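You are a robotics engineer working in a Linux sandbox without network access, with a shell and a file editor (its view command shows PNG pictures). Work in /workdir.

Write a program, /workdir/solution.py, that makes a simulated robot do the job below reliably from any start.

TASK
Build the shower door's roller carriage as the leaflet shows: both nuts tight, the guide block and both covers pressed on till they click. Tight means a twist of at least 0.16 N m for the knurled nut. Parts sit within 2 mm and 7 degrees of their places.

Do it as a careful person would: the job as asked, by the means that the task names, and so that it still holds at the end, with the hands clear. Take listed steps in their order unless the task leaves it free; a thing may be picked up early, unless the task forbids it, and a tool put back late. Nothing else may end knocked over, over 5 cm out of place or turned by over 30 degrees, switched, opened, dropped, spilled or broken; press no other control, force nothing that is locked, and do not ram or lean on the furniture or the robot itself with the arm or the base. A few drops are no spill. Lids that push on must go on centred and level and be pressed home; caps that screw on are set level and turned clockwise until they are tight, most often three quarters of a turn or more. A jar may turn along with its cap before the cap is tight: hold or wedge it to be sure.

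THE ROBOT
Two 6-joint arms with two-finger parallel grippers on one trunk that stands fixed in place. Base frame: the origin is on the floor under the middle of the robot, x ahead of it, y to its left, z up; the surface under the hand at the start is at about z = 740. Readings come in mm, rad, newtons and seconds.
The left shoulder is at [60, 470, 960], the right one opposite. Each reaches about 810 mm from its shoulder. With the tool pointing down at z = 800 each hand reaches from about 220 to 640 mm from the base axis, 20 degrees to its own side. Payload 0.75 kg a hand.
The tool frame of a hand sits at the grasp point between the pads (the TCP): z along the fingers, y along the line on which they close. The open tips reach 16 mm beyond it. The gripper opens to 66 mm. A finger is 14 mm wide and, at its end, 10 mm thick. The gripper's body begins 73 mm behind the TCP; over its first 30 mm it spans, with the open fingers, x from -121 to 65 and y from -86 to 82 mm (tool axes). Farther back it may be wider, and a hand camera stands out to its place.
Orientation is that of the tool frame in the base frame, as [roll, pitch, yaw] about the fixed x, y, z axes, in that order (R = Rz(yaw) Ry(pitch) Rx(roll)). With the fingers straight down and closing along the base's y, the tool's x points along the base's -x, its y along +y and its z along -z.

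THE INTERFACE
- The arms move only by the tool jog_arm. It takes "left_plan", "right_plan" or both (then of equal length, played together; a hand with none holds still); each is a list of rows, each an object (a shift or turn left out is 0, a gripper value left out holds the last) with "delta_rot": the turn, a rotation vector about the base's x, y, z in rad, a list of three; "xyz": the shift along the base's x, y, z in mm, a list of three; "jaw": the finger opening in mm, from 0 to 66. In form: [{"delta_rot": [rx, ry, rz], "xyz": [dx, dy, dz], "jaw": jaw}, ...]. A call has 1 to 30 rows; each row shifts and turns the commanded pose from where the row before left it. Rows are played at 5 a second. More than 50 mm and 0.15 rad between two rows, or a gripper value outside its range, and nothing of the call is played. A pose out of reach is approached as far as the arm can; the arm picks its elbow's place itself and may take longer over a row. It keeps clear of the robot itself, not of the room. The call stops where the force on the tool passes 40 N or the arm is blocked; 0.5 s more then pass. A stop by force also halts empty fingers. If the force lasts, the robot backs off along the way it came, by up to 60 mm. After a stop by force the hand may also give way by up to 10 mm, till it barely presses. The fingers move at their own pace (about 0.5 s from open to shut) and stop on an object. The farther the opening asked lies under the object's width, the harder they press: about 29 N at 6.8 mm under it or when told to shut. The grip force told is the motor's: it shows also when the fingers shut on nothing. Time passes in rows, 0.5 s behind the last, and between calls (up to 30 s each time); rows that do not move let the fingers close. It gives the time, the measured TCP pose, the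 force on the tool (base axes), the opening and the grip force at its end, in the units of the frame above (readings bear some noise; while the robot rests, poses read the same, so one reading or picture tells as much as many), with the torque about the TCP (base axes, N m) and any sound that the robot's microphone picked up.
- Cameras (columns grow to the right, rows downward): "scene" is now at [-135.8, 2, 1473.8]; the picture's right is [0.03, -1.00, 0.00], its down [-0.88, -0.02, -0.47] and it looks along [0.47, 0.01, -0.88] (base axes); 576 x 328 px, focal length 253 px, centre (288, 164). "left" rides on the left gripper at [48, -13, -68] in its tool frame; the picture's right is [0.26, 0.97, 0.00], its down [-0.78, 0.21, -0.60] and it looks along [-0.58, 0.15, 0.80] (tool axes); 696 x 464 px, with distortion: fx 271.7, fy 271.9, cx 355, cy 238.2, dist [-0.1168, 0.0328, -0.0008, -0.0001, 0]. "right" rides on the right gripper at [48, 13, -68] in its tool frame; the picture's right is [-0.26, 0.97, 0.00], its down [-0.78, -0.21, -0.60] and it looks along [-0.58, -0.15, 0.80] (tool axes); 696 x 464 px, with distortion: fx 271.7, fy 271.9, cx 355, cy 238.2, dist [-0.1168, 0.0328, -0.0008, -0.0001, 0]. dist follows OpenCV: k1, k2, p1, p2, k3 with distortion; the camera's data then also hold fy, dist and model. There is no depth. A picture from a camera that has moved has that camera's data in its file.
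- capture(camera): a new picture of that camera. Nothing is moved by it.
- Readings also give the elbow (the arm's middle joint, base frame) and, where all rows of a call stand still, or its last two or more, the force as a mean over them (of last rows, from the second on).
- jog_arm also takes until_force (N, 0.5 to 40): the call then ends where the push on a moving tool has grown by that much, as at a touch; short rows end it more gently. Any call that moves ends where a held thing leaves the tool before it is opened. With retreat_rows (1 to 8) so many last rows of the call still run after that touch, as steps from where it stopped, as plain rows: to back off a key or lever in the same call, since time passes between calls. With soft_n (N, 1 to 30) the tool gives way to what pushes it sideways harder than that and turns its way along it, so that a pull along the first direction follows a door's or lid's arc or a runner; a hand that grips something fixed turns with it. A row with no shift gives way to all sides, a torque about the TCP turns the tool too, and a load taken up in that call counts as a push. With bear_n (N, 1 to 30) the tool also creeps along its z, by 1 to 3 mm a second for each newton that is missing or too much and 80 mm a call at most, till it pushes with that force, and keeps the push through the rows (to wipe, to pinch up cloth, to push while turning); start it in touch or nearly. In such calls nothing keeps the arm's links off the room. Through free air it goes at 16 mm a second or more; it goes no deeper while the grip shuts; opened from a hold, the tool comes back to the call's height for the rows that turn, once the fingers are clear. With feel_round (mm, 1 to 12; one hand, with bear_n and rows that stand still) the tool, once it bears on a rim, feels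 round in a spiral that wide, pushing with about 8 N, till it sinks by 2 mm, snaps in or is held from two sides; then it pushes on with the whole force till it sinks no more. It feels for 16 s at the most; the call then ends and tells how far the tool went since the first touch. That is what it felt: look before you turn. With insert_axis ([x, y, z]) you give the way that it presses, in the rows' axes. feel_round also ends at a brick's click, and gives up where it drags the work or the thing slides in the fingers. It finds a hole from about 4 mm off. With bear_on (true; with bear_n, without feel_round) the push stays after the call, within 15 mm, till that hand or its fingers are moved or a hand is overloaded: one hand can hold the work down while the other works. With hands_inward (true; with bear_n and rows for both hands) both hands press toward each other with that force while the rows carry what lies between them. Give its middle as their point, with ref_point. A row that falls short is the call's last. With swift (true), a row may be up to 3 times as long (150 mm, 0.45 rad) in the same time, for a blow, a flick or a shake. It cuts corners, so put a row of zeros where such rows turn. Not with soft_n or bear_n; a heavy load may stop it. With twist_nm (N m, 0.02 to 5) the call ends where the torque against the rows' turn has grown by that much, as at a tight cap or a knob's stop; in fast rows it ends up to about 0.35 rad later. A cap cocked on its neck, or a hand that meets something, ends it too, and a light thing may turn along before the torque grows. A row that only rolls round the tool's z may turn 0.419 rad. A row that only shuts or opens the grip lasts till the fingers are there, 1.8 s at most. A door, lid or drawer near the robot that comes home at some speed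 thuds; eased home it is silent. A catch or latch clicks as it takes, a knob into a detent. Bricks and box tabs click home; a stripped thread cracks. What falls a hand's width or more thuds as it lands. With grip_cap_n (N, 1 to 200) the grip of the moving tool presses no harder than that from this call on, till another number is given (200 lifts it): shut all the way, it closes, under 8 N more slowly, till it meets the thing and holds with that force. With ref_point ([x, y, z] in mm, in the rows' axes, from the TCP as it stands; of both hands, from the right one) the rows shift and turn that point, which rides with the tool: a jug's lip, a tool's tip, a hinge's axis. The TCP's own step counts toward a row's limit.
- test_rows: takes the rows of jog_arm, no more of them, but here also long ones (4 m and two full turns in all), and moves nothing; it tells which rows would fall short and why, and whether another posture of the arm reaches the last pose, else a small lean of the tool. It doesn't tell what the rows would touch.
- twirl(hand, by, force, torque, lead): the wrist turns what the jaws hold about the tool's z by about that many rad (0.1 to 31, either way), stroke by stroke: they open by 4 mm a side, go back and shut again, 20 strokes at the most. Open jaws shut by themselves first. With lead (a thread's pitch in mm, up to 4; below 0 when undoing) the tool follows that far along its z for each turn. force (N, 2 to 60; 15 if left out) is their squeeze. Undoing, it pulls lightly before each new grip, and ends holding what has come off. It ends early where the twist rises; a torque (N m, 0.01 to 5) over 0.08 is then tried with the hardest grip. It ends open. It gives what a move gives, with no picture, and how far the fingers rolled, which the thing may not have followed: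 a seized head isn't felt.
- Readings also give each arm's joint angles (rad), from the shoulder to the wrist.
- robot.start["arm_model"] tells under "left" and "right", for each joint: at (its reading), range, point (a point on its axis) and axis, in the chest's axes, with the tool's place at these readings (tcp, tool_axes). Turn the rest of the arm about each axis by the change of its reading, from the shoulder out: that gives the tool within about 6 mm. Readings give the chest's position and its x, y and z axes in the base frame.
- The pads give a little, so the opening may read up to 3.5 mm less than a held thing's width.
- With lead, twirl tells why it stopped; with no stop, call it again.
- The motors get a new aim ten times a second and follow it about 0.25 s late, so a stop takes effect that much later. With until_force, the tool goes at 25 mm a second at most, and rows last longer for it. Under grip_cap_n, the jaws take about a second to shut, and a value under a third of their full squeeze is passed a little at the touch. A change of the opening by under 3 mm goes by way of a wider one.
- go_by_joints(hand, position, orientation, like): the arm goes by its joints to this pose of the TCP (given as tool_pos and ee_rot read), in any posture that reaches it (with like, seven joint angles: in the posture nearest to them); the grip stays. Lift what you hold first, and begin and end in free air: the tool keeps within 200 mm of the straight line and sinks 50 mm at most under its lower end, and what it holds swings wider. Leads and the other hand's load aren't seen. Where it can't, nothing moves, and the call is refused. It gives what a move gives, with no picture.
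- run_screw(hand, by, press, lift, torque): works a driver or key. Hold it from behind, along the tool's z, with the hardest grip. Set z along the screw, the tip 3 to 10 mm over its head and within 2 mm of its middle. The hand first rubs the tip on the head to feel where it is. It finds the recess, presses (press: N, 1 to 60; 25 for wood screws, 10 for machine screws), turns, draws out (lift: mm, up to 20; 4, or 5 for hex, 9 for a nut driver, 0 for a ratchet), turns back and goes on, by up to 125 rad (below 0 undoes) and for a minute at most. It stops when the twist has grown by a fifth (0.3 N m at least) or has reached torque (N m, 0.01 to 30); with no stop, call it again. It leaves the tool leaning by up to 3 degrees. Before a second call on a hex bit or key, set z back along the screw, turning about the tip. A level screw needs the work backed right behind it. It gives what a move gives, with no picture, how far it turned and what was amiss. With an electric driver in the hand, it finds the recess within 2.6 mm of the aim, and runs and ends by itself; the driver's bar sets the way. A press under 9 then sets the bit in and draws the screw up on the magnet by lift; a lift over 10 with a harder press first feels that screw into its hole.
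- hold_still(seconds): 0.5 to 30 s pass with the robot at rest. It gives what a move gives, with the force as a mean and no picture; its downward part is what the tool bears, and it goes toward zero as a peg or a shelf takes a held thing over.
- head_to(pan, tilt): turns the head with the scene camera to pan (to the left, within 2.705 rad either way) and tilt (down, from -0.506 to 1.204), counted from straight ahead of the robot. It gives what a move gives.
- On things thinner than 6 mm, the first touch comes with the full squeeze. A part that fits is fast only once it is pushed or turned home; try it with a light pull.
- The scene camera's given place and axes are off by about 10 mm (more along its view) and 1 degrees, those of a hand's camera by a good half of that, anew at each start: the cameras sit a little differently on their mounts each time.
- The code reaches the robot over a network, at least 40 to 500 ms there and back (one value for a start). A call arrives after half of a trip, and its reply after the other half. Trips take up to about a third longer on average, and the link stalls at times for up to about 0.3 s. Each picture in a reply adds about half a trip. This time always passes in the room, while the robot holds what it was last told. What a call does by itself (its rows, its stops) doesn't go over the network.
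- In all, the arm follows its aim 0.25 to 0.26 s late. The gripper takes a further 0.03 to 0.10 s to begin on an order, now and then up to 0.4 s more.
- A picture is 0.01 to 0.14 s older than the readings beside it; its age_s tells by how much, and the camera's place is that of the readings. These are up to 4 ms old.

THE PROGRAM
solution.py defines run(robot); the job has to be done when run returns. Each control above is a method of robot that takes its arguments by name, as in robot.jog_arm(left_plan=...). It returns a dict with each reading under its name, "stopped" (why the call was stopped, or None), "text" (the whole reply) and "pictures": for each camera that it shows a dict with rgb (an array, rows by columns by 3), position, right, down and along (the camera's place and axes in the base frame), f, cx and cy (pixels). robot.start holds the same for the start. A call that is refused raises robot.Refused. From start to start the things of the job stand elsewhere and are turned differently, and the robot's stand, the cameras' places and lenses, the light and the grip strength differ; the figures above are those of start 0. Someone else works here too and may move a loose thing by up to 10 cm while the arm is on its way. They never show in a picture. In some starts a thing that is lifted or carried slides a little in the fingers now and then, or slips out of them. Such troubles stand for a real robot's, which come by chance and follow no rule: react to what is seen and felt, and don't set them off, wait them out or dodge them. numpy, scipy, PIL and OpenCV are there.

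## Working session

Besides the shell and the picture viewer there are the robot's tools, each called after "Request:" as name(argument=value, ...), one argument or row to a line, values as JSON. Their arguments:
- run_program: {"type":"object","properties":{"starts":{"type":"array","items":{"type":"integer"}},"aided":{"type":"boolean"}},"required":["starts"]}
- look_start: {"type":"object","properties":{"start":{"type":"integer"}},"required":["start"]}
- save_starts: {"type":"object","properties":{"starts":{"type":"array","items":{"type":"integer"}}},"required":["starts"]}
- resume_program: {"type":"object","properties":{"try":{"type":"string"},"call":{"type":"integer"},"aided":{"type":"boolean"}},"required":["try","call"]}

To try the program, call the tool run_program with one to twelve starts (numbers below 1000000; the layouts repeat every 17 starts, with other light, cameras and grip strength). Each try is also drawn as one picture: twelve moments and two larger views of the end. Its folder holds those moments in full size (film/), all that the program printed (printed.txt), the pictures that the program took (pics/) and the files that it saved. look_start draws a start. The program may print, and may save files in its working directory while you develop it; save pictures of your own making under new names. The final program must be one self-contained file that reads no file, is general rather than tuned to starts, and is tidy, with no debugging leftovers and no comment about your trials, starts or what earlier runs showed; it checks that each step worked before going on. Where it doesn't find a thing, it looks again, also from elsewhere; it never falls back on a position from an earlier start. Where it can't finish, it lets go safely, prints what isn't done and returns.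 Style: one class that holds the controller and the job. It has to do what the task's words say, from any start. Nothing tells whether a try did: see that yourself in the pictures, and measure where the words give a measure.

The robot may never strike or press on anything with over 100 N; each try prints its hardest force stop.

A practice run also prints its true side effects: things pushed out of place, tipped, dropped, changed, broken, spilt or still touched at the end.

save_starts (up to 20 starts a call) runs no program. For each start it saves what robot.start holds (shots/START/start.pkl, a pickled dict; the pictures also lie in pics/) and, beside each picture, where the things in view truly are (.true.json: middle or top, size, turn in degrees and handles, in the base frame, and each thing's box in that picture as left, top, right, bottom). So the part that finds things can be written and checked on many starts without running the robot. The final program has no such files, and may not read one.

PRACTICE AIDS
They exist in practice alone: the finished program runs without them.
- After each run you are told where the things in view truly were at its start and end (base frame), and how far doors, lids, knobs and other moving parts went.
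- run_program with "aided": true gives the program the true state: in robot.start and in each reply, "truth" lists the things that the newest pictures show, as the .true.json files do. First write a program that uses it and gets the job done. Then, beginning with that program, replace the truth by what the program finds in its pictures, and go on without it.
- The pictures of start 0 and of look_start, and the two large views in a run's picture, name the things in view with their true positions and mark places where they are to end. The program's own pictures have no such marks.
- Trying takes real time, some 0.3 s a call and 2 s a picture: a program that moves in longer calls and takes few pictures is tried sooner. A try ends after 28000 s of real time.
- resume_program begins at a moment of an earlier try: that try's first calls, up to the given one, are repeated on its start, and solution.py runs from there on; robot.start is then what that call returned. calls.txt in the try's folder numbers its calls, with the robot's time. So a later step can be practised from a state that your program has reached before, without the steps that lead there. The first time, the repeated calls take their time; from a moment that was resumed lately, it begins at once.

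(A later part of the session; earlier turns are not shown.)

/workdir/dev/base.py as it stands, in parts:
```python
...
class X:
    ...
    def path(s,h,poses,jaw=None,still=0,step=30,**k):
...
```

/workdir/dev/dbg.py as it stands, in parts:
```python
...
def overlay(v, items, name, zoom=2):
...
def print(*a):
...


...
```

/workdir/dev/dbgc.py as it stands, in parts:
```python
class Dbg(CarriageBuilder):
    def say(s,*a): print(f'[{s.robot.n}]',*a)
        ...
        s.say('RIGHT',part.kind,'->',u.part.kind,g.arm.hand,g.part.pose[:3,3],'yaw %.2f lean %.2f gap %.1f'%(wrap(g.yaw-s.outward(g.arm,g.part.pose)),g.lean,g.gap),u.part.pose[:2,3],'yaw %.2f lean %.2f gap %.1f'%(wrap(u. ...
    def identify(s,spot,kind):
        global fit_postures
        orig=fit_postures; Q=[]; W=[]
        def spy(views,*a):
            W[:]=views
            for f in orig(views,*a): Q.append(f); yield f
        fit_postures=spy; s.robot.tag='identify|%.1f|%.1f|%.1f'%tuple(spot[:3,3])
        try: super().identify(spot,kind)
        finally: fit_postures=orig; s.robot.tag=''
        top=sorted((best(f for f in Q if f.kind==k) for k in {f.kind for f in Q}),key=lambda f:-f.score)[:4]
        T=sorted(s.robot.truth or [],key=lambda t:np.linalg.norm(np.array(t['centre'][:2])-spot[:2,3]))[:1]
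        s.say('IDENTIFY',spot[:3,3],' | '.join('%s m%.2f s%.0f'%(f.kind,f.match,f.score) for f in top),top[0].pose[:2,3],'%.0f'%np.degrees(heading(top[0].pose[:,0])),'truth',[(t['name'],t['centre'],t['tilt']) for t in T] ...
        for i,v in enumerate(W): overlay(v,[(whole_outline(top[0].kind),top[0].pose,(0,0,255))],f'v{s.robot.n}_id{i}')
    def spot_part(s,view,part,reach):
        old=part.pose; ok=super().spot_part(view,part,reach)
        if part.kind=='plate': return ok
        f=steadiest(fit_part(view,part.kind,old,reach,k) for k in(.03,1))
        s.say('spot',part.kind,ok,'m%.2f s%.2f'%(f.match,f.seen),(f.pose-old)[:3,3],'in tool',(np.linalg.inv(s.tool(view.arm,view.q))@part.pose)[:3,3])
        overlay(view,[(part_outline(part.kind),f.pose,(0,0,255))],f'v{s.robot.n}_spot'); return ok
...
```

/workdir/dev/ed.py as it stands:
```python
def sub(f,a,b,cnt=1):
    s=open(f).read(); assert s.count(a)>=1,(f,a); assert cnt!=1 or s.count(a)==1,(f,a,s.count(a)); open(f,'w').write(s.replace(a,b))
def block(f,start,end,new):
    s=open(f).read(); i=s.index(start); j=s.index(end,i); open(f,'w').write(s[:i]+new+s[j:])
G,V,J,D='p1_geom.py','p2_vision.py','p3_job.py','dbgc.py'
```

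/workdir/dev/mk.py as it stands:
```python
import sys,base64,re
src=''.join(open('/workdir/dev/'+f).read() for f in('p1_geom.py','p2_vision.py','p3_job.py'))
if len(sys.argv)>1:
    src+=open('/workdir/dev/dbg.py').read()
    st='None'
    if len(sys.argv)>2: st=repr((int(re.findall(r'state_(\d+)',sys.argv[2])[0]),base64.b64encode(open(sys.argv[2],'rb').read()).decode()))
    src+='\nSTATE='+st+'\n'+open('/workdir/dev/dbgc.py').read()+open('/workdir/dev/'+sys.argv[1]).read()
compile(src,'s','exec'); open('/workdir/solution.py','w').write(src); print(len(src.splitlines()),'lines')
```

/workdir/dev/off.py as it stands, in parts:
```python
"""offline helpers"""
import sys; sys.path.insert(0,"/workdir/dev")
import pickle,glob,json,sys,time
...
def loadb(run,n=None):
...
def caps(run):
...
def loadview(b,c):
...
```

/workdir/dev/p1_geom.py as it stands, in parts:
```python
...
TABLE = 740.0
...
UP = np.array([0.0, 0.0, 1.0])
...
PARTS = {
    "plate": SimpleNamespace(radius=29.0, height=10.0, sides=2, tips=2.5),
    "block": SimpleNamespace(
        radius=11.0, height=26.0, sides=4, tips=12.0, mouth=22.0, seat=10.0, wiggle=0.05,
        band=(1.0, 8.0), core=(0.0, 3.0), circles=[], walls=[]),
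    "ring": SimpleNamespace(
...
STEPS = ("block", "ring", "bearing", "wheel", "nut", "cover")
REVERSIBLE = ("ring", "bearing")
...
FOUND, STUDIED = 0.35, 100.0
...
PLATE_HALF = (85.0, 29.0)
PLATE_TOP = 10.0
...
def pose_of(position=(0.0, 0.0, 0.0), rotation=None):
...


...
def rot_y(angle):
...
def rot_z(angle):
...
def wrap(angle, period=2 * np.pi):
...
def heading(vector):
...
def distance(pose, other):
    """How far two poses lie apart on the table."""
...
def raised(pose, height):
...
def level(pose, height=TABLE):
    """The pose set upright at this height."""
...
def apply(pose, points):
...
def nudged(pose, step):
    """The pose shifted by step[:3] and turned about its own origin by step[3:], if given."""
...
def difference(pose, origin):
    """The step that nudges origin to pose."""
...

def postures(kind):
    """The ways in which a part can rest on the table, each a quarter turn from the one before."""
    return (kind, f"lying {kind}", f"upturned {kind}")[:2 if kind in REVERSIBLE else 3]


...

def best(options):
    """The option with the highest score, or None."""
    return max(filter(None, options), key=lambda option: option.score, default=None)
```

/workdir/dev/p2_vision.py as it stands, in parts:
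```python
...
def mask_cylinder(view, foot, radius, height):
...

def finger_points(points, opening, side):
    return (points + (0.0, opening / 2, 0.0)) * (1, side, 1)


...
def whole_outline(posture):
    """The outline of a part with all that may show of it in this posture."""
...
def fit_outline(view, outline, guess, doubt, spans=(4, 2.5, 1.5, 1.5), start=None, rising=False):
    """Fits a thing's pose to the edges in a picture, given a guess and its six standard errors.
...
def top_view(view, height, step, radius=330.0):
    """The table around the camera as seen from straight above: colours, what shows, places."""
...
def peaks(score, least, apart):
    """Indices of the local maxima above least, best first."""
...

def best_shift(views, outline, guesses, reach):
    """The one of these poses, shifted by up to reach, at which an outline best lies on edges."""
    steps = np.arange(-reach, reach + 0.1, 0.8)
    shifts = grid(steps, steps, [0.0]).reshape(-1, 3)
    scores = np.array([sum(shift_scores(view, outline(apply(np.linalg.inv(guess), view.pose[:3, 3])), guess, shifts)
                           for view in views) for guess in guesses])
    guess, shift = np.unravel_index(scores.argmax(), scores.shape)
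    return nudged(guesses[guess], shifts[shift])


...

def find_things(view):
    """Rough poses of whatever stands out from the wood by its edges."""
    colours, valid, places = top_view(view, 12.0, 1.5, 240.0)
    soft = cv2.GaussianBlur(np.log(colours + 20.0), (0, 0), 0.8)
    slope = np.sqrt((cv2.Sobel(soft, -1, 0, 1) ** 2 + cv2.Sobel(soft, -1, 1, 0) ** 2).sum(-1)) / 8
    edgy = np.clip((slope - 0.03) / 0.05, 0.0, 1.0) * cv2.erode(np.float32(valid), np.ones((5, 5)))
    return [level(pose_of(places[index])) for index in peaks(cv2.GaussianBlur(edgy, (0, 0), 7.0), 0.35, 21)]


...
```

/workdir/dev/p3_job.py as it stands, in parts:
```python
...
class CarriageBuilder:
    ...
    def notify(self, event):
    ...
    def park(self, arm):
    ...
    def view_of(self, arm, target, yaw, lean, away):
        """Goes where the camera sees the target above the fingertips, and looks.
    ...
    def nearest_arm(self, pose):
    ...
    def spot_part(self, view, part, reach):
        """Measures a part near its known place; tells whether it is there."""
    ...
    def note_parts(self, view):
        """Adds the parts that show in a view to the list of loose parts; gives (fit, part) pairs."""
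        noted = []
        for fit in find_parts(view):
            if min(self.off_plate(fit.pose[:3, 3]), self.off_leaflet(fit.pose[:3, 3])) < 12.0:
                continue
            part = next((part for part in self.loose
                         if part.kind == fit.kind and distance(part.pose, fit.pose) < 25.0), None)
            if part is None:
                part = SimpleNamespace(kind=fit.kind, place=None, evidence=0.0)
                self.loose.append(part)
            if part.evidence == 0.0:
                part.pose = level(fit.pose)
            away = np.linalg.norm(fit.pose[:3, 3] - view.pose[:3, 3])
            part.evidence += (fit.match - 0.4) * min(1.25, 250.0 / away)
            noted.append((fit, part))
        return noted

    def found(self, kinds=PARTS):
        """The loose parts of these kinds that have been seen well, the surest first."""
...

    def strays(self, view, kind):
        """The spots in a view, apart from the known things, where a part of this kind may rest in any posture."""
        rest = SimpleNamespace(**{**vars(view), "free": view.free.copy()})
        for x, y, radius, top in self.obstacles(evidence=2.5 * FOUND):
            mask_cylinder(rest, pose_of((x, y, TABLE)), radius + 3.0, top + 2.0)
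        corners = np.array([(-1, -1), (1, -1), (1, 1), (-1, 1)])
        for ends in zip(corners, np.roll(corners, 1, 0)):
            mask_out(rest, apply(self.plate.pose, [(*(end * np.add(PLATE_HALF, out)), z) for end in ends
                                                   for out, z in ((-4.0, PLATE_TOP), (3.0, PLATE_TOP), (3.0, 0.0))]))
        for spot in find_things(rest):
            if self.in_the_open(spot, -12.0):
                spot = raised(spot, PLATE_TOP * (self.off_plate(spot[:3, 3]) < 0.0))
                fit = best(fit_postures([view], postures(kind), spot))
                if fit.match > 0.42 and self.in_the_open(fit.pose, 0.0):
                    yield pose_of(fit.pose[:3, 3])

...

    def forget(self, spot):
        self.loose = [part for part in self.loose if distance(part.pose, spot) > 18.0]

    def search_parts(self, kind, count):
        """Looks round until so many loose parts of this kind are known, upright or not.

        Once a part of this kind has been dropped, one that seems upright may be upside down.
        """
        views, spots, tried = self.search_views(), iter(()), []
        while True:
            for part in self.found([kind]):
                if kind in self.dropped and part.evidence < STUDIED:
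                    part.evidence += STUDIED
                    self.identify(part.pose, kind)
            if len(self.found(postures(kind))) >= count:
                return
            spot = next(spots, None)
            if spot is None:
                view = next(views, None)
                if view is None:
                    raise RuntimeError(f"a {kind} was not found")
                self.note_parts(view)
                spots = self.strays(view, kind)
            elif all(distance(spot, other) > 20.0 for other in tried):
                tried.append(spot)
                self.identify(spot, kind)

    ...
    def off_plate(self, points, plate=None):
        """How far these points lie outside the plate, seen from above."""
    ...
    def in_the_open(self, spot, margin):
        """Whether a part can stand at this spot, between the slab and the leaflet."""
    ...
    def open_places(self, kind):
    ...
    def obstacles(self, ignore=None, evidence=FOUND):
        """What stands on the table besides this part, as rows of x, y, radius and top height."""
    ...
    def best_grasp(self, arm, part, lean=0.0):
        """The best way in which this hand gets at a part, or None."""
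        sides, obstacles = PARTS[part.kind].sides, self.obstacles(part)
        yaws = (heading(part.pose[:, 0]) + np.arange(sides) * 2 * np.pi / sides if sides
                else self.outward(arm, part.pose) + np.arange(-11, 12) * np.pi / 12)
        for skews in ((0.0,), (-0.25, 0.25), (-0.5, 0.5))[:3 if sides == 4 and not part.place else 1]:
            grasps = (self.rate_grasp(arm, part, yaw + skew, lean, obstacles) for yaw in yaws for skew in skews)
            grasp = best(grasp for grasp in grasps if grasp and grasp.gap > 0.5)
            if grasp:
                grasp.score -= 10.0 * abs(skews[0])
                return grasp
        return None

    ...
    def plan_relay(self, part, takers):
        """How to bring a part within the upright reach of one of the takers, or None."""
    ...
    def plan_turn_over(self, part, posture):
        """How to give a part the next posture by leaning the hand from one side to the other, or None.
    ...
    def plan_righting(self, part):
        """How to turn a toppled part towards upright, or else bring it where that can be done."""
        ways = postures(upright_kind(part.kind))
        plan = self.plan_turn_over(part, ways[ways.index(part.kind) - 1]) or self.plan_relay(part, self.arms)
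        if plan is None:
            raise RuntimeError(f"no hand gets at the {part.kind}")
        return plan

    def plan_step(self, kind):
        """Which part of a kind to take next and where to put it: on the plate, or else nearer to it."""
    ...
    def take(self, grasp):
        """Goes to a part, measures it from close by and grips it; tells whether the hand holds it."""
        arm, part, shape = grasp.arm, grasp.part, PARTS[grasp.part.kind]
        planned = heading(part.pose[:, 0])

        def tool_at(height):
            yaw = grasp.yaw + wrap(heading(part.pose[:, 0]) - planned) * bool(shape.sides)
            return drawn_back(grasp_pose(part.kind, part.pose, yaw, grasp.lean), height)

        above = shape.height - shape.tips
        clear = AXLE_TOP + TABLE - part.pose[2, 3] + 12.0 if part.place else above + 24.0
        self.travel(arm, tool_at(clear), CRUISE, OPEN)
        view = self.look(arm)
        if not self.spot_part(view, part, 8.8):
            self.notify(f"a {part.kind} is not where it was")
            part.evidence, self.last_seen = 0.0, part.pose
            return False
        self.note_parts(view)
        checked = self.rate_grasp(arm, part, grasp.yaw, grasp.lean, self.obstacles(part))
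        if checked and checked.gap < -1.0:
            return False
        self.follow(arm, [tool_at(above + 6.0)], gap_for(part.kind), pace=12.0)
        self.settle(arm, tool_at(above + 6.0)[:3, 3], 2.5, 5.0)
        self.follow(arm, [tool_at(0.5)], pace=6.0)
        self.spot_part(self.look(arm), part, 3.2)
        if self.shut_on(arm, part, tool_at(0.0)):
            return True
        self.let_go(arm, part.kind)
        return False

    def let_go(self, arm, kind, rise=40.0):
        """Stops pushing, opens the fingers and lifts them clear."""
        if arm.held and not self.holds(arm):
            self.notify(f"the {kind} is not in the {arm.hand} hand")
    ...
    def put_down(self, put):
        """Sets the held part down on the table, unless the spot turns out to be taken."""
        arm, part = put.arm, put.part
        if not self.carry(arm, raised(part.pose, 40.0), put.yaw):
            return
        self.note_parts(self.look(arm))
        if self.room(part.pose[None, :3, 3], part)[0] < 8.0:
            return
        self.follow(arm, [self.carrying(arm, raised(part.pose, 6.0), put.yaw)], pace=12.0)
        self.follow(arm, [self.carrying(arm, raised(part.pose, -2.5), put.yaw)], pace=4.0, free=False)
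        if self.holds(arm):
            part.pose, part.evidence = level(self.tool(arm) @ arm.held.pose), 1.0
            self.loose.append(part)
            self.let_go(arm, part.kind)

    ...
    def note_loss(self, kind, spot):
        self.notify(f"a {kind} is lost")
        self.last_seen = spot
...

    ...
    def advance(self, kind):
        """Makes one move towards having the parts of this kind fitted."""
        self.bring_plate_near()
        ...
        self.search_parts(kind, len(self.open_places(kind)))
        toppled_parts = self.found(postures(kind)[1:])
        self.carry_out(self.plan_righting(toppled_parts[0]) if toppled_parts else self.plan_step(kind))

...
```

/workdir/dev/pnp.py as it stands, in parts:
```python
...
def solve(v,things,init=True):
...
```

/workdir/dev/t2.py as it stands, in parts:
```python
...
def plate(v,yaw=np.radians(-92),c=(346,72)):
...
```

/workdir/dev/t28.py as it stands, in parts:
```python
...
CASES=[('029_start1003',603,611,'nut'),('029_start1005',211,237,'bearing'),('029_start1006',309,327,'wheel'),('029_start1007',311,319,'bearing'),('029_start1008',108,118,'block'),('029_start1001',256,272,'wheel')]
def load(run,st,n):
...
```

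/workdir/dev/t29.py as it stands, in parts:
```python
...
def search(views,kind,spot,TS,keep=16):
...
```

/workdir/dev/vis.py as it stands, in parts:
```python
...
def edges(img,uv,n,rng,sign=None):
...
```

View /tmp/a.png

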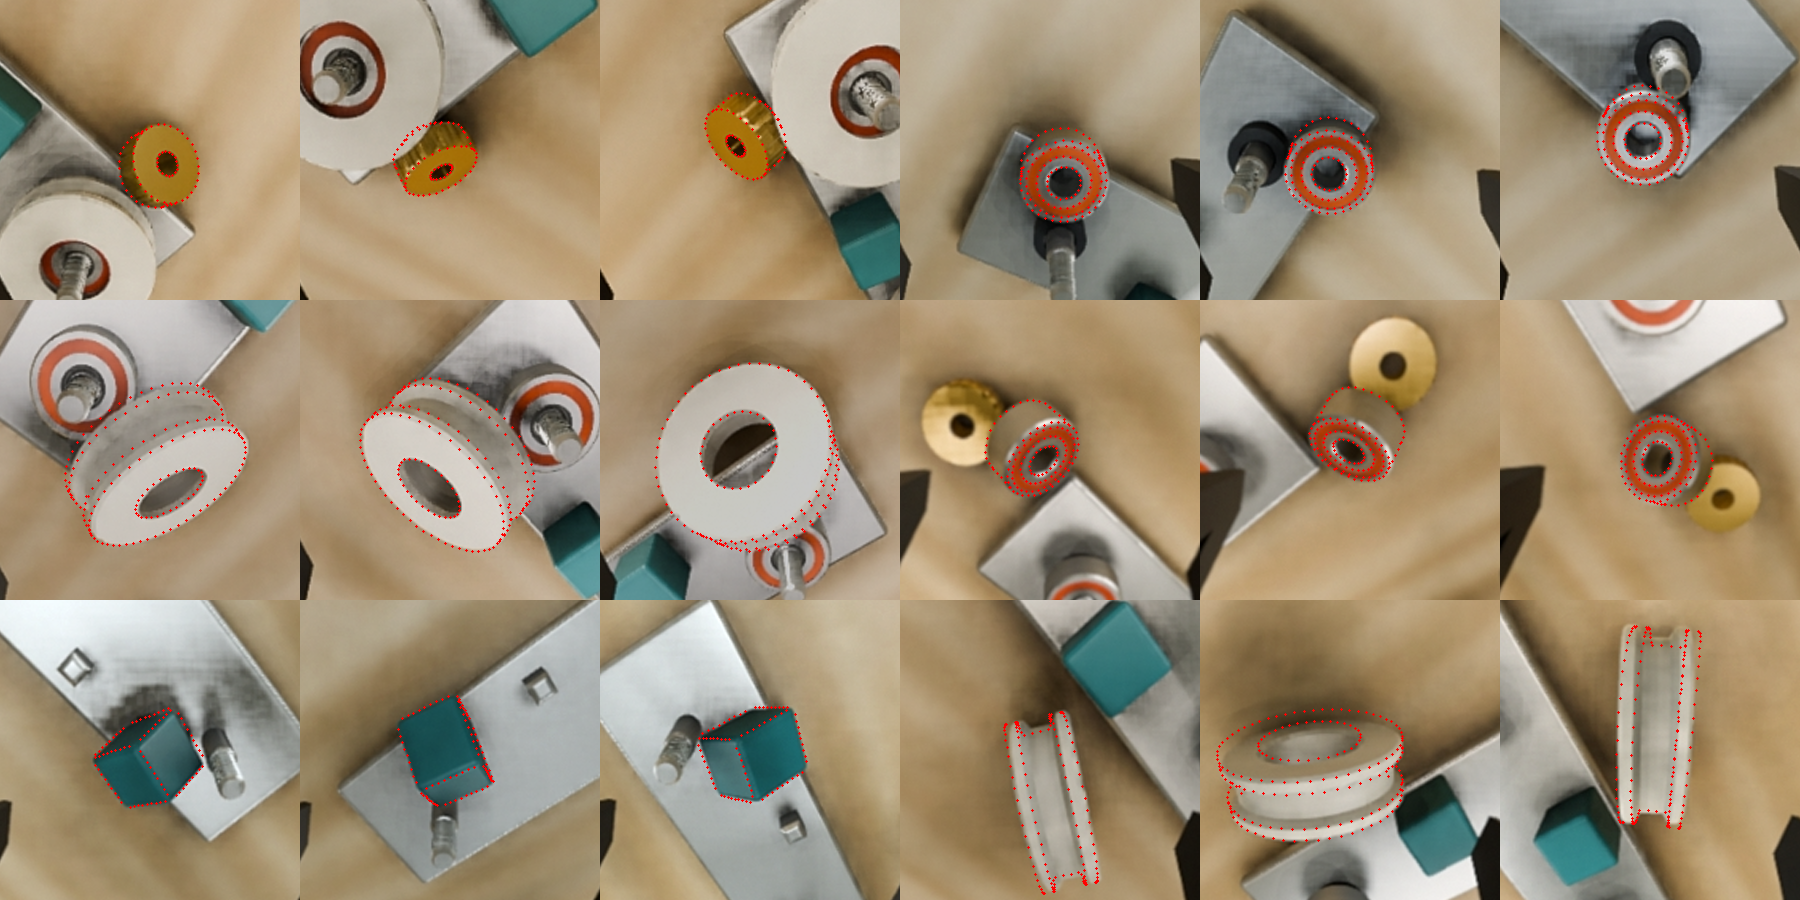

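```bash
cd /workdir/dev; cat > /tmp/e.py <<'E'
import sys; sys.path.insert(0,'/workdir/dev')
from ed import *
block(G,'def postures(kind):','def best(options):','''def posture_at(kind, degrees):
    """The name of a part's posture when it is tilted by this much."""
    return {0: "", 90: "lying ", 180: "upturned "}.get(degrees, f"{degrees}-degree ") + kind


def postures(kind):
    """The ways in which a part can rest on the table, each a quarter turn from the one before."""
    return tuple(posture_at(kind, degrees) for degrees in (0, 90, 180)[:2 if kind in REVERSIBLE else 3])


def leanings(kind):
    """The ways in which a part can lean on something."""
    return tuple(posture_at(kind, degrees) for degrees in range(0, 180, 5) if degrees % 90)


def upright_kind(posture):
    return posture.split()[-1]


def toppled(kind, degrees):
    """A toppled part, described like an upright one; lie is the part's own pose in that frame."""
    part, tilt, leaning = PARTS[kind], np.radians(degrees), degrees % 90 > 0
    height = part.height * abs(np.cos(tilt)) + 2 * part.radius * np.sin(tilt)
    lie = raised(pose_of(rotation=rot_y(tilt)), height / 2) @ pose_of(-part.height / 2 * UP)
    return SimpleNamespace(radius=part.radius + leaning, height=height, sides=2 if degrees < 180 else part.sides,
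                           tips=max(5.0 if leaning else 2.2, height / 2 - 9.0), lie=lie)


PARTS.update({posture_at(kind, degrees): toppled(kind, degrees) for kind in STEPS for degrees in range(5, 181, 5)})


''')
sub(V,'''def best_shift(views, outline, guesses, reach):
    """The one of these poses, shifted by up to reach, at which an outline best lies on edges."""
    steps = np.arange(-reach, reach + 0.1, 0.8)
''','''def best_shift(views, outline, guesses, reach, step=0.8):
    """The one of these poses, shifted by up to reach, at which an outline best lies on edges."""
    steps = np.arange(-reach, reach + 0.1, step)
''')
s=open(V).read(); s=s[:s.index('def find_things(view):')]+'''def find_things(view, plate):
    """Rough poses of whatever stands out by its edges, other than the sides of the plate at this pose."""
    colours, valid, places = top_view(view, PLATE_TOP, 1.5, 240.0)
    soft = cv2.GaussianBlur(np.log(colours + 20.0), (0, 0), 0.8)
    slopes = np.stack([cv2.Sobel(soft, -1, 0, 1), cv2.Sobel(soft, -1, 1, 0)], -1) @ plate[:2, :2] / 8
    outside = np.abs(apply(np.linalg.inv(plate), places)[..., :2]) - PLATE_HALF
    along_side = (outside > -6.0) & (outside.max(-1, keepdims=True) < 10.0)
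    slope = np.sqrt(((slopes ** 2).sum(-2) * ~along_side).sum(-1))
    edgy = np.clip((slope - 0.03) / 0.05, 0.0, 1.0) * cv2.erode(np.float32(valid), np.ones((5, 5)))
    return [level(pose_of(places[index])) for index in peaks(cv2.GaussianBlur(edgy, (0, 0), 7.0), 0.35, 21)]


def judge(views, posture, guess):
    """Fits a part in this posture to each of several views, and scores how well it does."""
    doubt = (1.0, 1.0, 0.03, 0.002, 0.002, 0.1 if PARTS[posture].sides else 0.002)
    fits = [fit_outline(view, whole_outline(posture), guess, doubt, (2.5, 1.5, 1.5)) for view in views]
    points = sum(fit.points for fit in fits) + 1.0
    match = sum(fit.match * fit.points for fit in fits) / points
    pose = level(max(fits, key=lambda fit: fit.match * fit.seen).pose, guess[2, 3])
    return SimpleNamespace(kind=posture, pose=pose, match=match, score=(match - 0.4) * points)


def fit_postures(views, choice, spots):
    """Fits parts in these postures, turned all ways, to what several views show near these spots."""
    for posture, spot in product(choice, spots):
        for yaw in np.arange({0: 1, 2: 24, 4: 6}[PARTS[posture].sides]) * np.pi / 12:
            turned, reach = spot @ pose_of(rotation=rot_z(yaw)), 9.0 + PARTS[posture].radius / 2
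            yield judge(views, posture, best_shift(views, whole_outline(posture), [turned], reach))


def fit_leanings(views, kind, spot):
    """Fits a part that leans on something, at any tilt, to what several views show near a spot."""
    outline, doubt = whole_outline(kind), np.array([3.0, 3.0, 3.0, 0.15, 0.15, 0.15])
    prior = np.diag(doubt ** -2.0)
    for degrees in (20, 35, 50, 70, 110, 130, 145, 160)[:4 if kind in REVERSIBLE else 8]:
        guesses = [level(spot, TABLE + height) @ pose_of(rotation=rot_z(yaw)) @ PARTS[posture_at(kind, degrees)].lie
                   for height in (-2.0, 2.0, 6.0, 10.0) for yaw in np.arange(20) * np.pi / 10]
        pose = best_shift(views, outline, guesses, 9.0 + PARTS[kind].radius / 2, step=1.6)
        for span in (6, 5, 4, 3, 2, 2):
            fits = [fit_outline(view, outline, pose, doubt, (span,)) for view in views]
            pull = sum((fit.information + prior) @ difference(fit.pose, pose) for fit in fits)
            pose = nudged(pose, np.linalg.solve(prior + sum(fit.information for fit in fits), pull))
        posture = posture_at(kind, 5 * round(np.degrees(np.arccos(pose[2, 2])) / 5))
        if posture in leanings(kind):
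            foot = apply(pose, PARTS[kind].height / 2 * UP) - PARTS[posture].height / 2 * UP
            yield judge(views, posture, pose_of(foot, rot_z(heading(pose[:, 2]))))
'''
open(V,'w').write(s)
block(J,'    def strays(self, view, kind):','    def forget(self, spot):','''    def floors(self, spot):
        """This spot on the table, or on the plate, or near the plate's rim on both."""
        off = self.off_plate(spot[:3, 3])
        return [level(spot, TABLE + height) for height, there in ((0.0, off > -10.0), (PLATE_TOP, off < 15.0)) if there]

    def strays(self, view, kind):
        """The spots in a view, apart from the known things, where a part of this kind may rest in any posture."""
        rest = SimpleNamespace(**{**vars(view), "free": view.free.copy()})
        for x, y, radius, top in self.obstacles(evidence=2.5 * FOUND):
            mask_cylinder(rest, pose_of((x, y, TABLE)), radius + 3.0, top + 2.0)
        for spot in find_things(rest, self.plate.pose):
            if self.in_the_open(spot, -12.0):
                fit = best(fit_postures([view], postures(kind), self.floors(spot)))
                if fit.match > 0.42 and self.in_the_open(fit.pose, 0.0):
                    yield level(pose_of(fit.pose[:3, 3]))

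    def identify(self, spot, kind):
        """Looks at a spot from three sides, and lists the part of this kind, or other, that rests there."""
        views = [self.view_of(self.nearest_arm(spot), spot, yaw, 0.0, 170.0) for yaw in (-1.7, 0.0, 1.7)]
        fits = list(fit_postures(views, sorted({*postures(kind), *STEPS}), self.floors(spot)))
        if 0.28 < best(fits).match < 0.65:
            fits += [fit for fit in fit_leanings(views, kind, spot) if fit.match > 0.55]
        fit = max(fits, key=lambda fit: fit.score + 40.0 * (upright_kind(fit.kind) == kind))
        if fit.score > 10.0:
            self.forget(fit.pose)
            self.loose.append(SimpleNamespace(kind=fit.kind, place=None, pose=fit.pose, evidence=STUDIED))
        elif fit.match < 0.2:
            self.forget(spot)

''')
sub(J,"if len(self.found(postures(kind))) >= count:","if len(self.found(postures(kind) + leanings(kind))) >= count:")
sub(J,"toppled_parts = self.found(postures(kind)[1:])","toppled_parts = self.found(postures(kind)[1:] + leanings(kind))")
sub(J,'''        plan = self.plan_turn_over(part, ways[ways.index(part.kind) - 1]) or self.plan_relay(part, self.arms)
''','''        plan = part.kind in ways and self.plan_turn_over(part, ways[ways.index(part.kind) - 1])
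        plan = plan or self.plan_relay(part, self.arms)
''')
sub(J,'''        """Sets the held part down on the table, unless the spot turns out to be taken."""
''','''        """Sets the held part down on the table, unless the spot turns out to be taken.

        A part that was found leaning tips when it is let go, and has to be looked at again.
        """
''')
sub(J,'''            self.loose.append(part)
            self.let_go(arm, part.kind)
''','''            self.let_go(arm, part.kind)
            if part.kind in leanings(upright_kind(part.kind)):
                self.note_loss(part.kind, part.pose)
            else:
                self.loose.append(part)
''')
sub(J,'''self.notify(f"a {kind} is lost")''','''self.notify(f"a {upright_kind(kind)} has to be looked for")''')
sub(J,'''        for skews in ((0.0,), (-0.25, 0.25), (-0.5, 0.5))[:3 if sides == 4 and not part.place else 1]:
''','''        for skews in ((0.0,), (-0.25, 0.25), (-0.5, 0.5))[:3 if sides and not part.place else 1]:
''')
block(D,"    def identify(s,spot,kind):","    def spot_part(s,view,part,reach):","""    def identify(s,spot,kind):
        global judge
        orig=judge; Q=[]; W=[]
        def spy(views,*a):
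            W[:]=views; Q.append(orig(views,*a)); return Q[-1]
        judge=spy; s.robot.tag='identify|%.1f|%.1f|%.1f'%tuple(spot[:3,3])
        try: super().identify(spot,kind)
        finally: judge=orig; s.robot.tag=''
        top=sorted((best(f for f in Q if f.kind==k) for k in {f.kind for f in Q}),key=lambda f:-f.score)[:4]
        T=sorted(s.robot.truth or [],key=lambda t:np.linalg.norm(np.array(t['centre'][:2])-spot[:2,3]))[:1]
        s.say('IDENTIFY',spot[:3,3],' | '.join('%s m%.2f s%.0f'%(f.kind,f.match,f.score) for f in top),top[0].pose[:3,3],'%.0f'%np.degrees(heading(top[0].pose[:,0])),'truth',[(t['name'],t['centre'],t['tilt']) for t in T])
        for i,v in enumerate(W): overlay(v,[(whole_outline(top[0].kind),top[0].pose,(0,0,255))],f'v{s.robot.n}_id{i}')
""")
E
python3 /tmp/e.py; export OMP_NUM_THREADS=1; cat > t30.py <<'E'
from t28 import *
for run,st,n,kind in CASES:
    b,V,spot,T=load(run,st,n); t0=time.time(); it=iter(V); b.view_of=lambda *a:next(it); n0=len(b.loose)
    b.identify(pose_of(spot),kind); p=b.loose[-1]
    print(run,kind,'%.0fs'%(time.time()-t0),p.kind,p.pose[:3,3],[(t['centre'],t['tilt']) for t in T if kind in t['name']],flush=True)
    try:
        P=b.plan_righting(p) if p.kind not in STEPS else b.plan_step(kind); g=P.grasp
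        print('   ',g.arm.hand,'lean',g.lean,'gap %.1f'%g.gap,'skew %.2f'%wrap(g.yaw-heading(p.pose[:,0]),np.pi),P.put.part.kind,P.put.part.pose[:2,3])
    except RuntimeError as e: print('   ',e)
E
cat > t31.py <<'E'
from off import *
for run,st,kind,n1 in [('029_start1004',151,'ring',180),('029_start1003',603,'nut',630),('029_start1006',309,'wheel',350),('029_start1005',211,'bearing',237),('029_start1001',68,'block',86)]:
    b=loadb(run,st); C=caps(run); print(run)
    for k in sorted(k for k in C if st<k<=n1 and not C[k].tag):
        v=loadview(b,C[k]); t0=time.time(); S=list(b.strays(v,kind))
        print('  ',k,'%.0fs'%(time.time()-t0),[apply(np.linalg.inv(b.plate.pose),s[:3,3])[:2].round().tolist() for s in S],flush=True)
E
python3 t30.py > /tmp/o30 2>&1 & python3 t31.py; wait; cat /tmp/o30
```

```text
029_start1004
   161 3s [[-80.0, 22.0]]
   163 2s [[-81.0, 22.0]]
   165 4s [[-68.0, -167.0], [-80.0, 22.0]]
   173 4s [[-80.0, 22.0]]
   176 3s [[-80.0, 22.0], [-56.0, -166.0]]
   178 5s [[-104.0, -166.0], [-72.0, 28.0]]
029_start1003
   605 2s [[-44.0, -36.0]]
   613 2s [[118.0, 62.0]]
   622 2s [[-55.0, -41.0]]
   624 4s [[-53.0, -35.0], [124.0, 35.0]]
   627 6s [[-55.0, -42.0], [137.0, 2.0]]
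029_start1006
   319 6s []
   321 15s [[-61.0, -32.0]]
   329 5s []
   331 21s []
   334 15s []
   337 9s []
   339 0s []
   341 0s []
   343 5s []
   345 9s []
   347 19s [[-45.0, -26.0]]
   350 10s []
029_start1005
   221 4s [[-63.0, 21.0]]
   223 6s [[-63.0, 21.0], [-216.0, -5.0]]
   231 5s [[-62.0, 22.0]]
029_start1001
   70 6s [[76.0, 88.0], [81.0, 98.0], [178.0, -146.0]]
   80 5s [[84.0, 93.0], [85.0, 99.0], [21.0, -20.0]]
029_start1003 nut 51s 45-degree nut [ 419.2  -105.44  737.52] [([424.0, -102.0, 752.0], 45), ([312.0, -101.0, 781.0], 0)]
    right lean -0.36 gap 2.3 skew 0.00 45-degree nut [ 484.34 -216.  ]
029_start1005 bearing 15s bearing [336.67 -40.68 750.  ] [([550.0, 113.0, 747.0], 0), ([330.0, -37.0, 757.0], 0)]
    right lean 0.0 gap 8.5 skew -1.36 bearing [349.85 -60.99]
029_start1006 wheel 99s 45-degree wheel [324.4  -24.55 740.07] [([486.0, 34.0, 749.0], 0), ([320.0, -24.0, 766.0], 44)]
    right lean 0.0 gap 4.7 skew 0.00 45-degree wheel [ 299. -144.]
029_start1007 bearing 31s 40-degree bearing [305.39 167.58 739.23] [([309.0, 167.0, 754.0], 38), ([286.0, 116.0, 767.0], 0)]
    left lean 0.0 gap 1.4 skew 0.00 40-degree bearing [371. 228.]
029_start1008 block 24s 50-degree block [424.65  57.49 749.56] [([419.0, 57.0, 767.0], 47)]
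    left lean 0.0 gap 1.6 skew 0.00 50-degree block [514.03 264.  ]
029_start1001 wheel 79s lying wheel [349.22  28.66 740.  ] [([496.0, -49.0, 749.0], 0), ([343.0, 34.0, 768.0], 90)]
    left lean -0.6 gap 3.2 skew 0.00 wheel [298.04 132.  ]
```

```bash
cd /workdir/runs; cat > /tmp/d.py <<'E'
import re,glob,numpy as np
R=[]
for f in glob.glob('02[5-9]*/detail.txt'):
    for l in open(f):
        if 'IDENTIFY' not in l: continue
        m=re.search(r'IDENTIFY \[([^\]]*)\] (.*?) m([\d.]+) s(-?\d+).*truth \[\((.*?), \[(.*?)\], (\d+)',l)
        if not m: continue
        spot=np.array(m[1].split(),float); t=np.array(m[6].split(','),float)
        R.append((np.linalg.norm(spot[:2]-t[:2])<22,m[2],float(m[3]),int(m[4]),m[5],m[7],f[:13]))
print('real',sorted([r[1:] for r in R if r[0] and r[2]<.75],key=lambda r:r[1]),sum(r[0] for r in R),sep='\n')
print('false',sorted([r[1:4] for r in R if not r[0]],key=lambda r:-r[1])[:15])
E
python3 /tmp/d.py | sed 's/), (/)\n(/g'
```

```text
real
[('block', 0.31, -23, "'guide block'", '0', '026_start21/d')
('block', 0.32, -21, "'guide block'", '0', '026_start21/d')
('cover', 0.32, -15, "'grooved wheel'", '44', '029_start1006')
('lying cover', 0.41, 2, "'ball bearing'", '0', '029_start1002')
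('lying nut', 0.42, 6, "'knurled nut'", '45', '029_start1003')
('lying block', 0.46, 18, "'guide block'", '47', '029_start1008')
('block', 0.48, 18, "'ball bearing'", '0', '029_start1005')
('ring', 0.49, 19, "'ball bearing'", '38', '029_start1007')
('lying wheel', 0.5, 50, "'grooved wheel'", '90', '029_start1001')
('ring', 0.55, 31, "'ball bearing'", '38', '029_start1007')
('upturned cover', 0.58, 27, "'axle cover'", '180', '026_start26/d')
('ring', 0.6, 41, "'spacer ring'", '180', '026_start26/d')
('ring', 0.61, 43, "'spacer ring'", '0', '026_start26/d')
('cover', 0.64, 47, "'axle cover'", '0', '026_start28/d')
('cover', 0.67, 52, "'axle cover'", '0', '026_start21/d')
('block', 0.68, 67, "'carriage plate'", '0', '029_start1006')
('cover', 0.69, 58, "'axle cover'", '0', '026_start21/d')
('upturned nut', 0.69, 104, "'knurled nut'", '180', '026_start28/d')
('lying block', 0.73, 96, "'guide block'", '90', '029_start1005')
('upturned nut', 0.74, 120, "'knurled nut'", '180', '029_start1001')
('lying ring', 0.74, 70, "'spacer ring'", '90', '026_start44/d')]
140
false [('lying nut', 0.52, 39)
('lying block', 0.43, 8)
('lying ring', 0.42, 4)
('lying nut', 0.41, 3)
('lying block', 0.39, -3)
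('lying block', 0.38, -5)
('block', 0.36, -6)
('lying cover', 0.36, -6)
('lying ring', 0.35, -10)
('lying block', 0.35, -13)
('lying cover', 0.35, -10)
('lying block', 0.33, -18)
('block', 0.32, -18)
('block', 0.29, -27)
('block', 0.29, -25)]
```

```bash
cd /workdir/dev; cat > /tmp/e.py <<'E'
import sys; sys.path.insert(0,'/workdir/dev')
from ed import *
sub(J,'''        rest = SimpleNamespace(**{**vars(view), "free": view.free.copy()})
        for x, y, radius, top in self.obstacles(evidence=2.5 * FOUND):
            mask_cylinder(rest, pose_of((x, y, TABLE)), radius + 3.0, top + 2.0)
        for spot in find_things(rest, self.plate.pose):
''','''        for spot in find_things(without(view, self.obstacles(evidence=2.5 * FOUND), 3.0), self.plate.pose):
''')
sub(V,'''def finger_points(''','''def without(view, obstacles, margin):
    """The view with these things on the table (x, y, radius, top height) masked."""
    rest = SimpleNamespace(**{**vars(view), "free": view.free.copy()})
    for x, y, radius, top in obstacles:
        mask_cylinder(rest, pose_of((x, y, TABLE)), radius + margin, top + margin)
    return rest


def finger_points(''')
sub(J,'''        fits = list(fit_postures(views, sorted(''','''        views = [without(view, self.obstacles(evidence=np.inf), 1.0) for view in views]
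        fits = list(fit_postures(views, sorted(''')
sub(J,"        if fit.score > 10.0:\n","        if fit.score > 22.0:\n")
sub(J,"            elif all(distance(spot, other) > 20.0 for other in tried):\n","            elif sum(distance(spot, other) < 20.0 for other in tried) < 2:\n")
sub('t30.py',"    b.identify(","    o=judge; Q=[]\n    import off\n    def spy(*a): Q.append(o(*a)); return Q[-1]\n    off.judge=spy\n    b.identify(")
sub('t30.py',"; p=b.loose[-1]\n","; p=b.loose[-1]; off.judge=o\n    print(' | '.join('%s m%.2f s%.0f'%(f.kind,f.match,f.score) for f in sorted((best(f for f in Q if f.kind==k) for k in {f.kind for f in Q}),key=lambda f:-f.score)[:5]))\n")
sub('t30.py',"in CASES:","in CASES[int(sys.argv[1])::2]:")
E
python3 /tmp/e.py; export OMP_NUM_THREADS=1; python3 t30.py 0 > /tmp/o30 2>&1 & python3 t30.py 1; wait; cat /tmp/o30
```

```text
bearing m0.74 s118 | nut m0.59 s37 | lying bearing m0.46 s19 | block m0.50 s16 | ring m0.46 s11
029_start1005 bearing 19s bearing [336.68 -40.71 750.  ] [([550.0, 113.0, 747.0], 0), ([330.0, -37.0, 757.0], 0)]
    right lean 0.0 gap 8.5 skew -1.36 bearing [349.85 -60.99]
40-degree bearing m0.71 s127 | ring m0.50 s20 | 75-degree bearing m0.45 s18 | block m0.46 s12 | lying bearing m0.42 s7
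029_start1007 bearing 38s 40-degree bearing [305.39 167.58 739.23] [([309.0, 167.0, 754.0], 38), ([286.0, 116.0, 767.0], 0)]
    left lean 0.0 gap 1.4 skew 0.00 40-degree bearing [371. 228.]
lying wheel m0.51 s54 | block m0.34 s-14 | nut m0.29 s-20 | ring m0.25 s-26 | cover m0.23 s-31
029_start1001 wheel 88s lying wheel [349.22  28.66 740.  ] [([496.0, -49.0, 749.0], 0), ([343.0, 34.0, 768.0], 90)]
    left lean -0.6 gap 3.2 skew 0.00 wheel [298.04 132.  ]
45-degree nut m0.91 s96 | 50-degree nut m0.71 s60 | lying nut m0.46 s11 | 165-degree nut m0.43 s9 | block m0.43 s4
029_start1003 nut 49s 45-degree nut [ 419.21 -105.45  737.47] [([424.0, -102.0, 752.0], 45), ([312.0, -101.0, 781.0], 0)]
    right lean -0.36 gap 2.3 skew 0.00 45-degree nut [ 484.34 -216.  ]
45-degree wheel m0.77 s163 | 135-degree wheel m0.54 s66 | 140-degree wheel m0.46 s26 | 20-degree wheel m0.38 s-6 | cover m0.29 s-22
029_start1006 wheel 102s 45-degree wheel [325.62 -24.27 740.12] [([486.0, 34.0, 749.0], 0), ([320.0, -24.0, 766.0], 44)]
    right lean 0.0 gap 5.5 skew 0.00 45-degree wheel [ 299. -144.]
50-degree block m0.73 s73 | 130-degree block m0.57 s48 | 35-degree block m0.60 s45 | 115-degree block m0.47 s20 | 20-degree block m0.47 s15
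029_start1008 block 23s 50-degree block [424.69  57.49 749.52] [([419.0, 57.0, 767.0], 47)]
    left lean 0.0 gap 1.6 skew 0.00 50-degree block [514.03 264.  ]
```

```bash
cd /workdir/dev; cat > e14.py <<'E'
def main(b):
    kind=next(k for k in STEPS if b.open_places(k))
    try:
        for _ in range(10):
            if b.open_places(kind): b.advance(kind)
        b.say('RECOVERED' if not b.open_places(kind) else 'FAILED',kind)
    except RuntimeError as e: b.say('FAILED',e)
    for arm in b.arms: b.park(arm)
E
python3 mk.py e14.py ../runs/029_start1008/state_108.pkl
```

```text
2135 lines
```

Request:
resume_program(
  try="029_start1008",
  call=108,
  aided=true,
)

```text
start 1008: the program ran to its end; ended at 374 s after 51 calls; force stops 0; side effects: none; picture: runs/030_start1008/film.png
truly, at the start (base frame, mm): carriage plate middle [462.0, 74.0, 768.0], turned -86.0 degrees; spacer ring middle [473.0, 356.0, 745.0], turned 9.0 degrees; ball bearing middle [365.0, 189.0, 747.0], turned 88.0 degrees; grooved wheel middle [601.0, 191.0, 749.0], turned -62.0 degrees; ball bearing middle [433.0, -74.0, 747.0], turned -105.0 degrees; grooved wheel middle [540.0, -207.0, 749.0], turned 93.0 degrees; knurled nut middle [502.0, -267.0, 747.0], turned -179.0 degrees; axle cover middle [429.0, 284.0, 750.0], turned -143.0 degrees; knurled nut middle [359.0, 128.0, 747.0], turned -149.0 degrees; axle cover middle [543.0, -59.0, 750.0], turned 2.0 degrees; guide block middle [638.0, -134.0, 753.0], turned -173.0 degrees
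truly, at the end (base frame, mm): carriage plate middle [433.0, 95.0, 768.0], turned -87.0 degrees; spacer ring middle [473.0, 356.0, 745.0], turned 9.0 degrees; ball bearing middle [365.0, 189.0, 747.0], turned 88.0 degrees; grooved wheel middle [601.0, 191.0, 749.0], turned -62.0 degrees; spacer ring middle [572.0, 100.0, 745.0], turned -95.0 degrees; ball bearing middle [433.0, -74.0, 747.0], turned -105.0 degrees; grooved wheel middle [540.0, -207.0, 749.0], turned 93.0 degrees; knurled nut middle [502.0, -267.0, 747.0], turned -179.0 degrees; axle cover middle [429.0, 284.0, 750.0], turned -143.0 degrees; knurled nut middle [359.0, 128.0, 747.0], turned -149.0 degrees; axle cover middle [543.0, -59.0, 750.0], turned 2.0 degrees; guide block middle [417.0, 94.0, 763.0], turned 93.0 degrees
[158] RECOVERED block
calls 159 cpu 21
```

```bash
cd /workdir/dev; cut -c1-200 ../runs/030_start1008/detail.txt | head -40; python3 mk.py e14.py ../runs/029_start1007/state_311.pkl
```

```text
[108] checkpoint ==== block t=250.1
[110] new parts [('block', array([491.78,  64.52]), 0.23)]
[110] stray block [495.44  64.97 740.  ]
[116] IDENTIFY [495.44  64.97 740.  ] lying block m0.89 s114 | block m0.61 s43 | upturned block m0.45 s14 | cover m0.36 s-8 [496.52  65.05 740.  ] 71 truth [('guide block', [490.0, 65.0, 751.0], 90)]
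[116] RIGHT lying block -> block left [496.52  65.05 740.  ] yaw 1.98 lean -0.66 gap 0.7 [526.03 228.  ] yaw -1.57 lean 0.84 gap 21.2
[118] spot lying block True m0.79 s1.00 [-0.06 -0.21 -0.  ] in tool [ 0.96 -2.15 76.1 ]
[118] new parts [('block', array([497.1 ,  66.06]), 0.4)]
[121] spot lying block True m0.67 s0.93 [-1.76  0.7  -0.  ] in tool [ 0.32  4.81 24.93]
[125] settle 4 [5.51 1.56 3.55] -> [1.96 2.61 1.57]
[126] shut True [-5.26 -0.   18.54] tilt 38.2 w 21.0 g 28.2
[135] checkpoint ==== block t=317.4
[141] IDENTIFY [527.71 225.06 740.  ] block m0.85 s103 | upturned block m0.65 s74 | lying block m0.60 s55 | nut m0.30 s-22 [527.76 225.32 740.  ] -117 truth [('guide block', [522.0, 225.0, 753.0], 0)]
[141] plan block left [527.76 225.32] yaw 0.01 lean 0.00 gap 37.3 -> (0.0, -16.9) yaw 0.86 gap 16.9
[143] spot block True m0.80 s1.00 [-0.03 -0.01 -0.  ] in tool [ 2.4   0.33 65.56]
[146] spot block True m0.72 s1.00 [-0.16 -0.08 -0.01] in tool [ 3.13 -0.1  28.21]
[147] shut True [ 4.35  0.   28.07] tilt 0.2 w 21.0 g 29.7
[150] held block m0.91 [ 2.38  0.4  31.02] [-1.97  0.4   2.95  0.08  0.35  0.64] w 21.0
[150] plate ['m0.80 s0.96', 'm0.80 s0.96'] [-0.74 -1.32 -0.36 -0.1   0.39 -0.36]
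[152] held block m0.78 [ 2.36  0.37 31.01] [-0.02 -0.03 -0.01  0.1  -0.13  0.44] w 21.0
[153]   peck off [ 0.69  1.08 -6.53] Fz 4.9 true [-0.12  0.88] foot 17 tilt 0 plate [434.0, 94.0] -87.0
[153] enter block True 1
[154] heard: snap
[154]   press 4.0 at [0.68 1.31 8.15] Fz 11.6 w 21.0 true [ 0.88 -0.12] foot 10 tilt 0 plate [433.0, 95.0] -87.0
[158] plate ['m0.81 s0.91', 'm0.81 s0.91'] [-0.77  0.73 -0.95  0.03  0.44  0.08]
[158] INSPECT block True -> True foot 10.0 there calls 1 true [ 0.88 -0.12] foot 10 tilt 0 plate [433.0, 95.0] -87.0
[158] RECOVERED block
calls 159 cpu 21
2135 lines
```

Request:
resume_program(
  try="029_start1007",
  call=311,
  aided=true,
)

```text
start 1007: the program ran to its end; ended at 800 s after 31 calls; force stops 1, the hardest at 40 N; side effects: none; picture: runs/031_start1007/film.png
truly, at the start (base frame, mm): carriage plate middle [288.0, 65.0, 768.0], turned -87.0 degrees; spacer ring middle [478.0, 14.0, 745.0], turned -8.0 degrees; ball bearing middle [335.0, 254.0, 747.0], turned 145.0 degrees; grooved wheel middle [392.0, 36.0, 749.0], turned -62.0 degrees; spacer ring middle [430.0, -142.0, 745.0], turned 13.0 degrees; ball bearing middle [490.0, 114.0, 747.0], turned 92.0 degrees; grooved wheel middle [501.0, -112.0, 749.0], turned -5.0 degrees; axle cover middle [430.0, 137.0, 750.0], turned -78.0 degrees; knurled nut middle [298.0, 189.0, 747.0], turned 15.0 degrees; axle cover middle [274.0, -225.0, 750.0], turned 45.0 degrees; guide block middle [223.0, -50.0, 753.0], turned -103.0 degrees; leaflet middle [677.0, 14.0, 873.0], turned -92.0 degrees
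truly, at the end (base frame, mm): carriage plate middle [288.0, 64.0, 768.0], turned -88.0 degrees; spacer ring middle [330.0, 96.0, 745.0], turned 12.0 degrees; ball bearing middle [291.0, 13.0, 767.0], turned 149.0 degrees; grooved wheel middle [392.0, 36.0, 749.0], turned -62.0 degrees; ball bearing middle [490.0, 114.0, 747.0], turned 92.0 degrees; grooved wheel middle [501.0, -112.0, 749.0], turned -5.0 degrees; knurled nut middle [215.0, 0.0, 747.0], turned -70.0 degrees; axle cover middle [430.0, 137.0, 750.0], turned -78.0 degrees; knurled nut middle [298.0, 189.0, 747.0], turned 15.0 degrees; axle cover middle [274.0, -225.0, 750.0], turned 45.0 degrees; guide block middle [217.0, 50.0, 751.0], turned -77.0 degrees
[341] RECOVERED bearing
calls 342 cpu 15
```

```bash
cd /workdir/dev; cut -c1-200 ../runs/031_start1007/detail.txt | head -40; python3 mk.py e14.py ../runs/029_start1006/state_309.pkl
```

```text
[311] checkpoint ==== bearing t=728.8
[313] new parts [('bearing', array([332.47, 253.42]), 0.57), ('ring', array([326.64,  95.73]), 0.46), ('block', array([214.6 ,  51.73]), 0.27), ('bearing', array([484.86, 113.44]), 0.13)]
[319] IDENTIFY [332.47 253.42 740.  ] bearing m0.81 s166 | ring m0.66 s53 | nut m0.56 s36 | block m0.46 s15 [332.11 253.7  740.  ] 0 truth [('ball bearing', [335.0, 254.0, 747.0], 0)]
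[319] plan bearing left [332.11 253.7 ] yaw 0.00 lean 0.00 gap 19.5 -> (52.0, 0.0) yaw 0.52 gap 15.9
[321] spot bearing True m0.92 s1.00 [ 0.25  0.03 -0.  ] in tool [-1.63 -3.09 52.52]
[324] spot bearing True m0.84 s1.00 [-0.18  0.07 -0.01] in tool [ 1.68  0.28 19.7 ]
[325] shut True [ 2.81  0.   19.89] tilt 0.1 w 28.3 g 31.5
[328] held bearing m0.75 [ 1.96  0.11 19.94] [-0.85  0.11  0.04 -0.02  0.3   0.  ] w 28.3
[328] plate ['m0.46 s0.62', 'm0.46 s0.62'] [-0.21  0.13 -0.19 -0.12 -0.   -0.37]
[330] held bearing m0.86 [ 2.01  0.1  19.96] [ 0.05 -0.01  0.03  0.06  0.26 -0.01] w 28.3
[334]   peck off [ -1.09   2.34 -10.09] Fz 3.8 true [0.19 1.97] foot 46 tilt 0 plate [288.0, 64.0] -88.0
[334] enter bearing True 4
[335]   press 2.0 at [-0.39  3.01 33.64] Fz 3.4 w 28.3 true [0.19 1.97] foot 34 tilt 1 plate [288.0, 64.0] -88.0
[336]   press 2.0 at [-0.24  1.55 22.29] Fz 5.2 w 28.3 true [0.19 0.97] foot 22 tilt 1 plate [288.0, 64.0] -88.0
[337]   press 2.0 at [-0.19  1.47 19.57] Fz 10.6 w 28.3 true [0.19 0.97] foot 20 tilt 1 plate [288.0, 64.0] -88.0
[341] plate ['m0.47 s0.99', 'm0.47 s0.99'] [-0.23  1.25 -0.41  0.11  0.48 -0.15]
[341] INSPECT bearing True -> True foot 20.0 there calls 1 true [1.19 0.97] foot 20 tilt 0 plate [288.0, 64.0] -88.0
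[341] RECOVERED bearing
calls 342 cpu 15
2135 lines
```

Request:
resume_program(
  try="029_start1006",
  call=309,
  aided=true,
)

```text
start 1006: the program ran to its end; ended at 1659 s after 257 calls; force stops 0; side effects: none; picture: runs/032_start1006/film.png
truly, at the start (base frame, mm): carriage plate middle [289.0, 36.0, 768.0], turned 87.0 degrees; spacer ring middle [326.0, -105.0, 745.0], turned 110.0 degrees; ball bearing middle [398.0, 236.0, 747.0], turned -157.0 degrees; grooved wheel middle [486.0, 34.0, 749.0], turned -107.0 degrees; spacer ring middle [246.0, -219.0, 745.0], turned -92.0 degrees; ball bearing middle [504.0, -216.0, 747.0], turned -32.0 degrees; grooved wheel middle [480.0, -304.0, 749.0], turned 86.0 degrees; knurled nut middle [383.0, -99.0, 747.0], turned 11.0 degrees; axle cover middle [388.0, 162.0, 750.0], turned 167.0 degrees; knurled nut middle [341.0, 249.0, 747.0], turned -79.0 degrees; axle cover middle [400.0, -177.0, 750.0], turned -103.0 degrees; guide block middle [501.0, -65.0, 753.0], turned -43.0 degrees; leaflet middle [675.0, -136.0, 873.0], turned -95.0 degrees
truly, at the end (base frame, mm): carriage plate middle [289.0, 36.0, 768.0], turned 87.0 degrees; spacer ring middle [286.0, -16.0, 755.0], turned 77.0 degrees; grooved wheel middle [402.0, 72.0, 749.0], turned -110.0 degrees; ball bearing middle [403.0, -16.0, 747.0], turned -10.0 degrees; grooved wheel middle [291.0, 88.0, 767.0], turned 127.0 degrees; knurled nut middle [383.0, -99.0, 747.0], turned 11.0 degrees; axle cover middle [388.0, 162.0, 750.0], turned 167.0 degrees; knurled nut middle [341.0, 249.0, 747.0], turned -79.0 degrees; axle cover middle [400.0, -177.0, 750.0], turned -103.0 degrees; guide block middle [278.0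, 36.0, 761.0], turned 87.0 degrees
[565] FAILED wheel
calls 566 cpu 222
```

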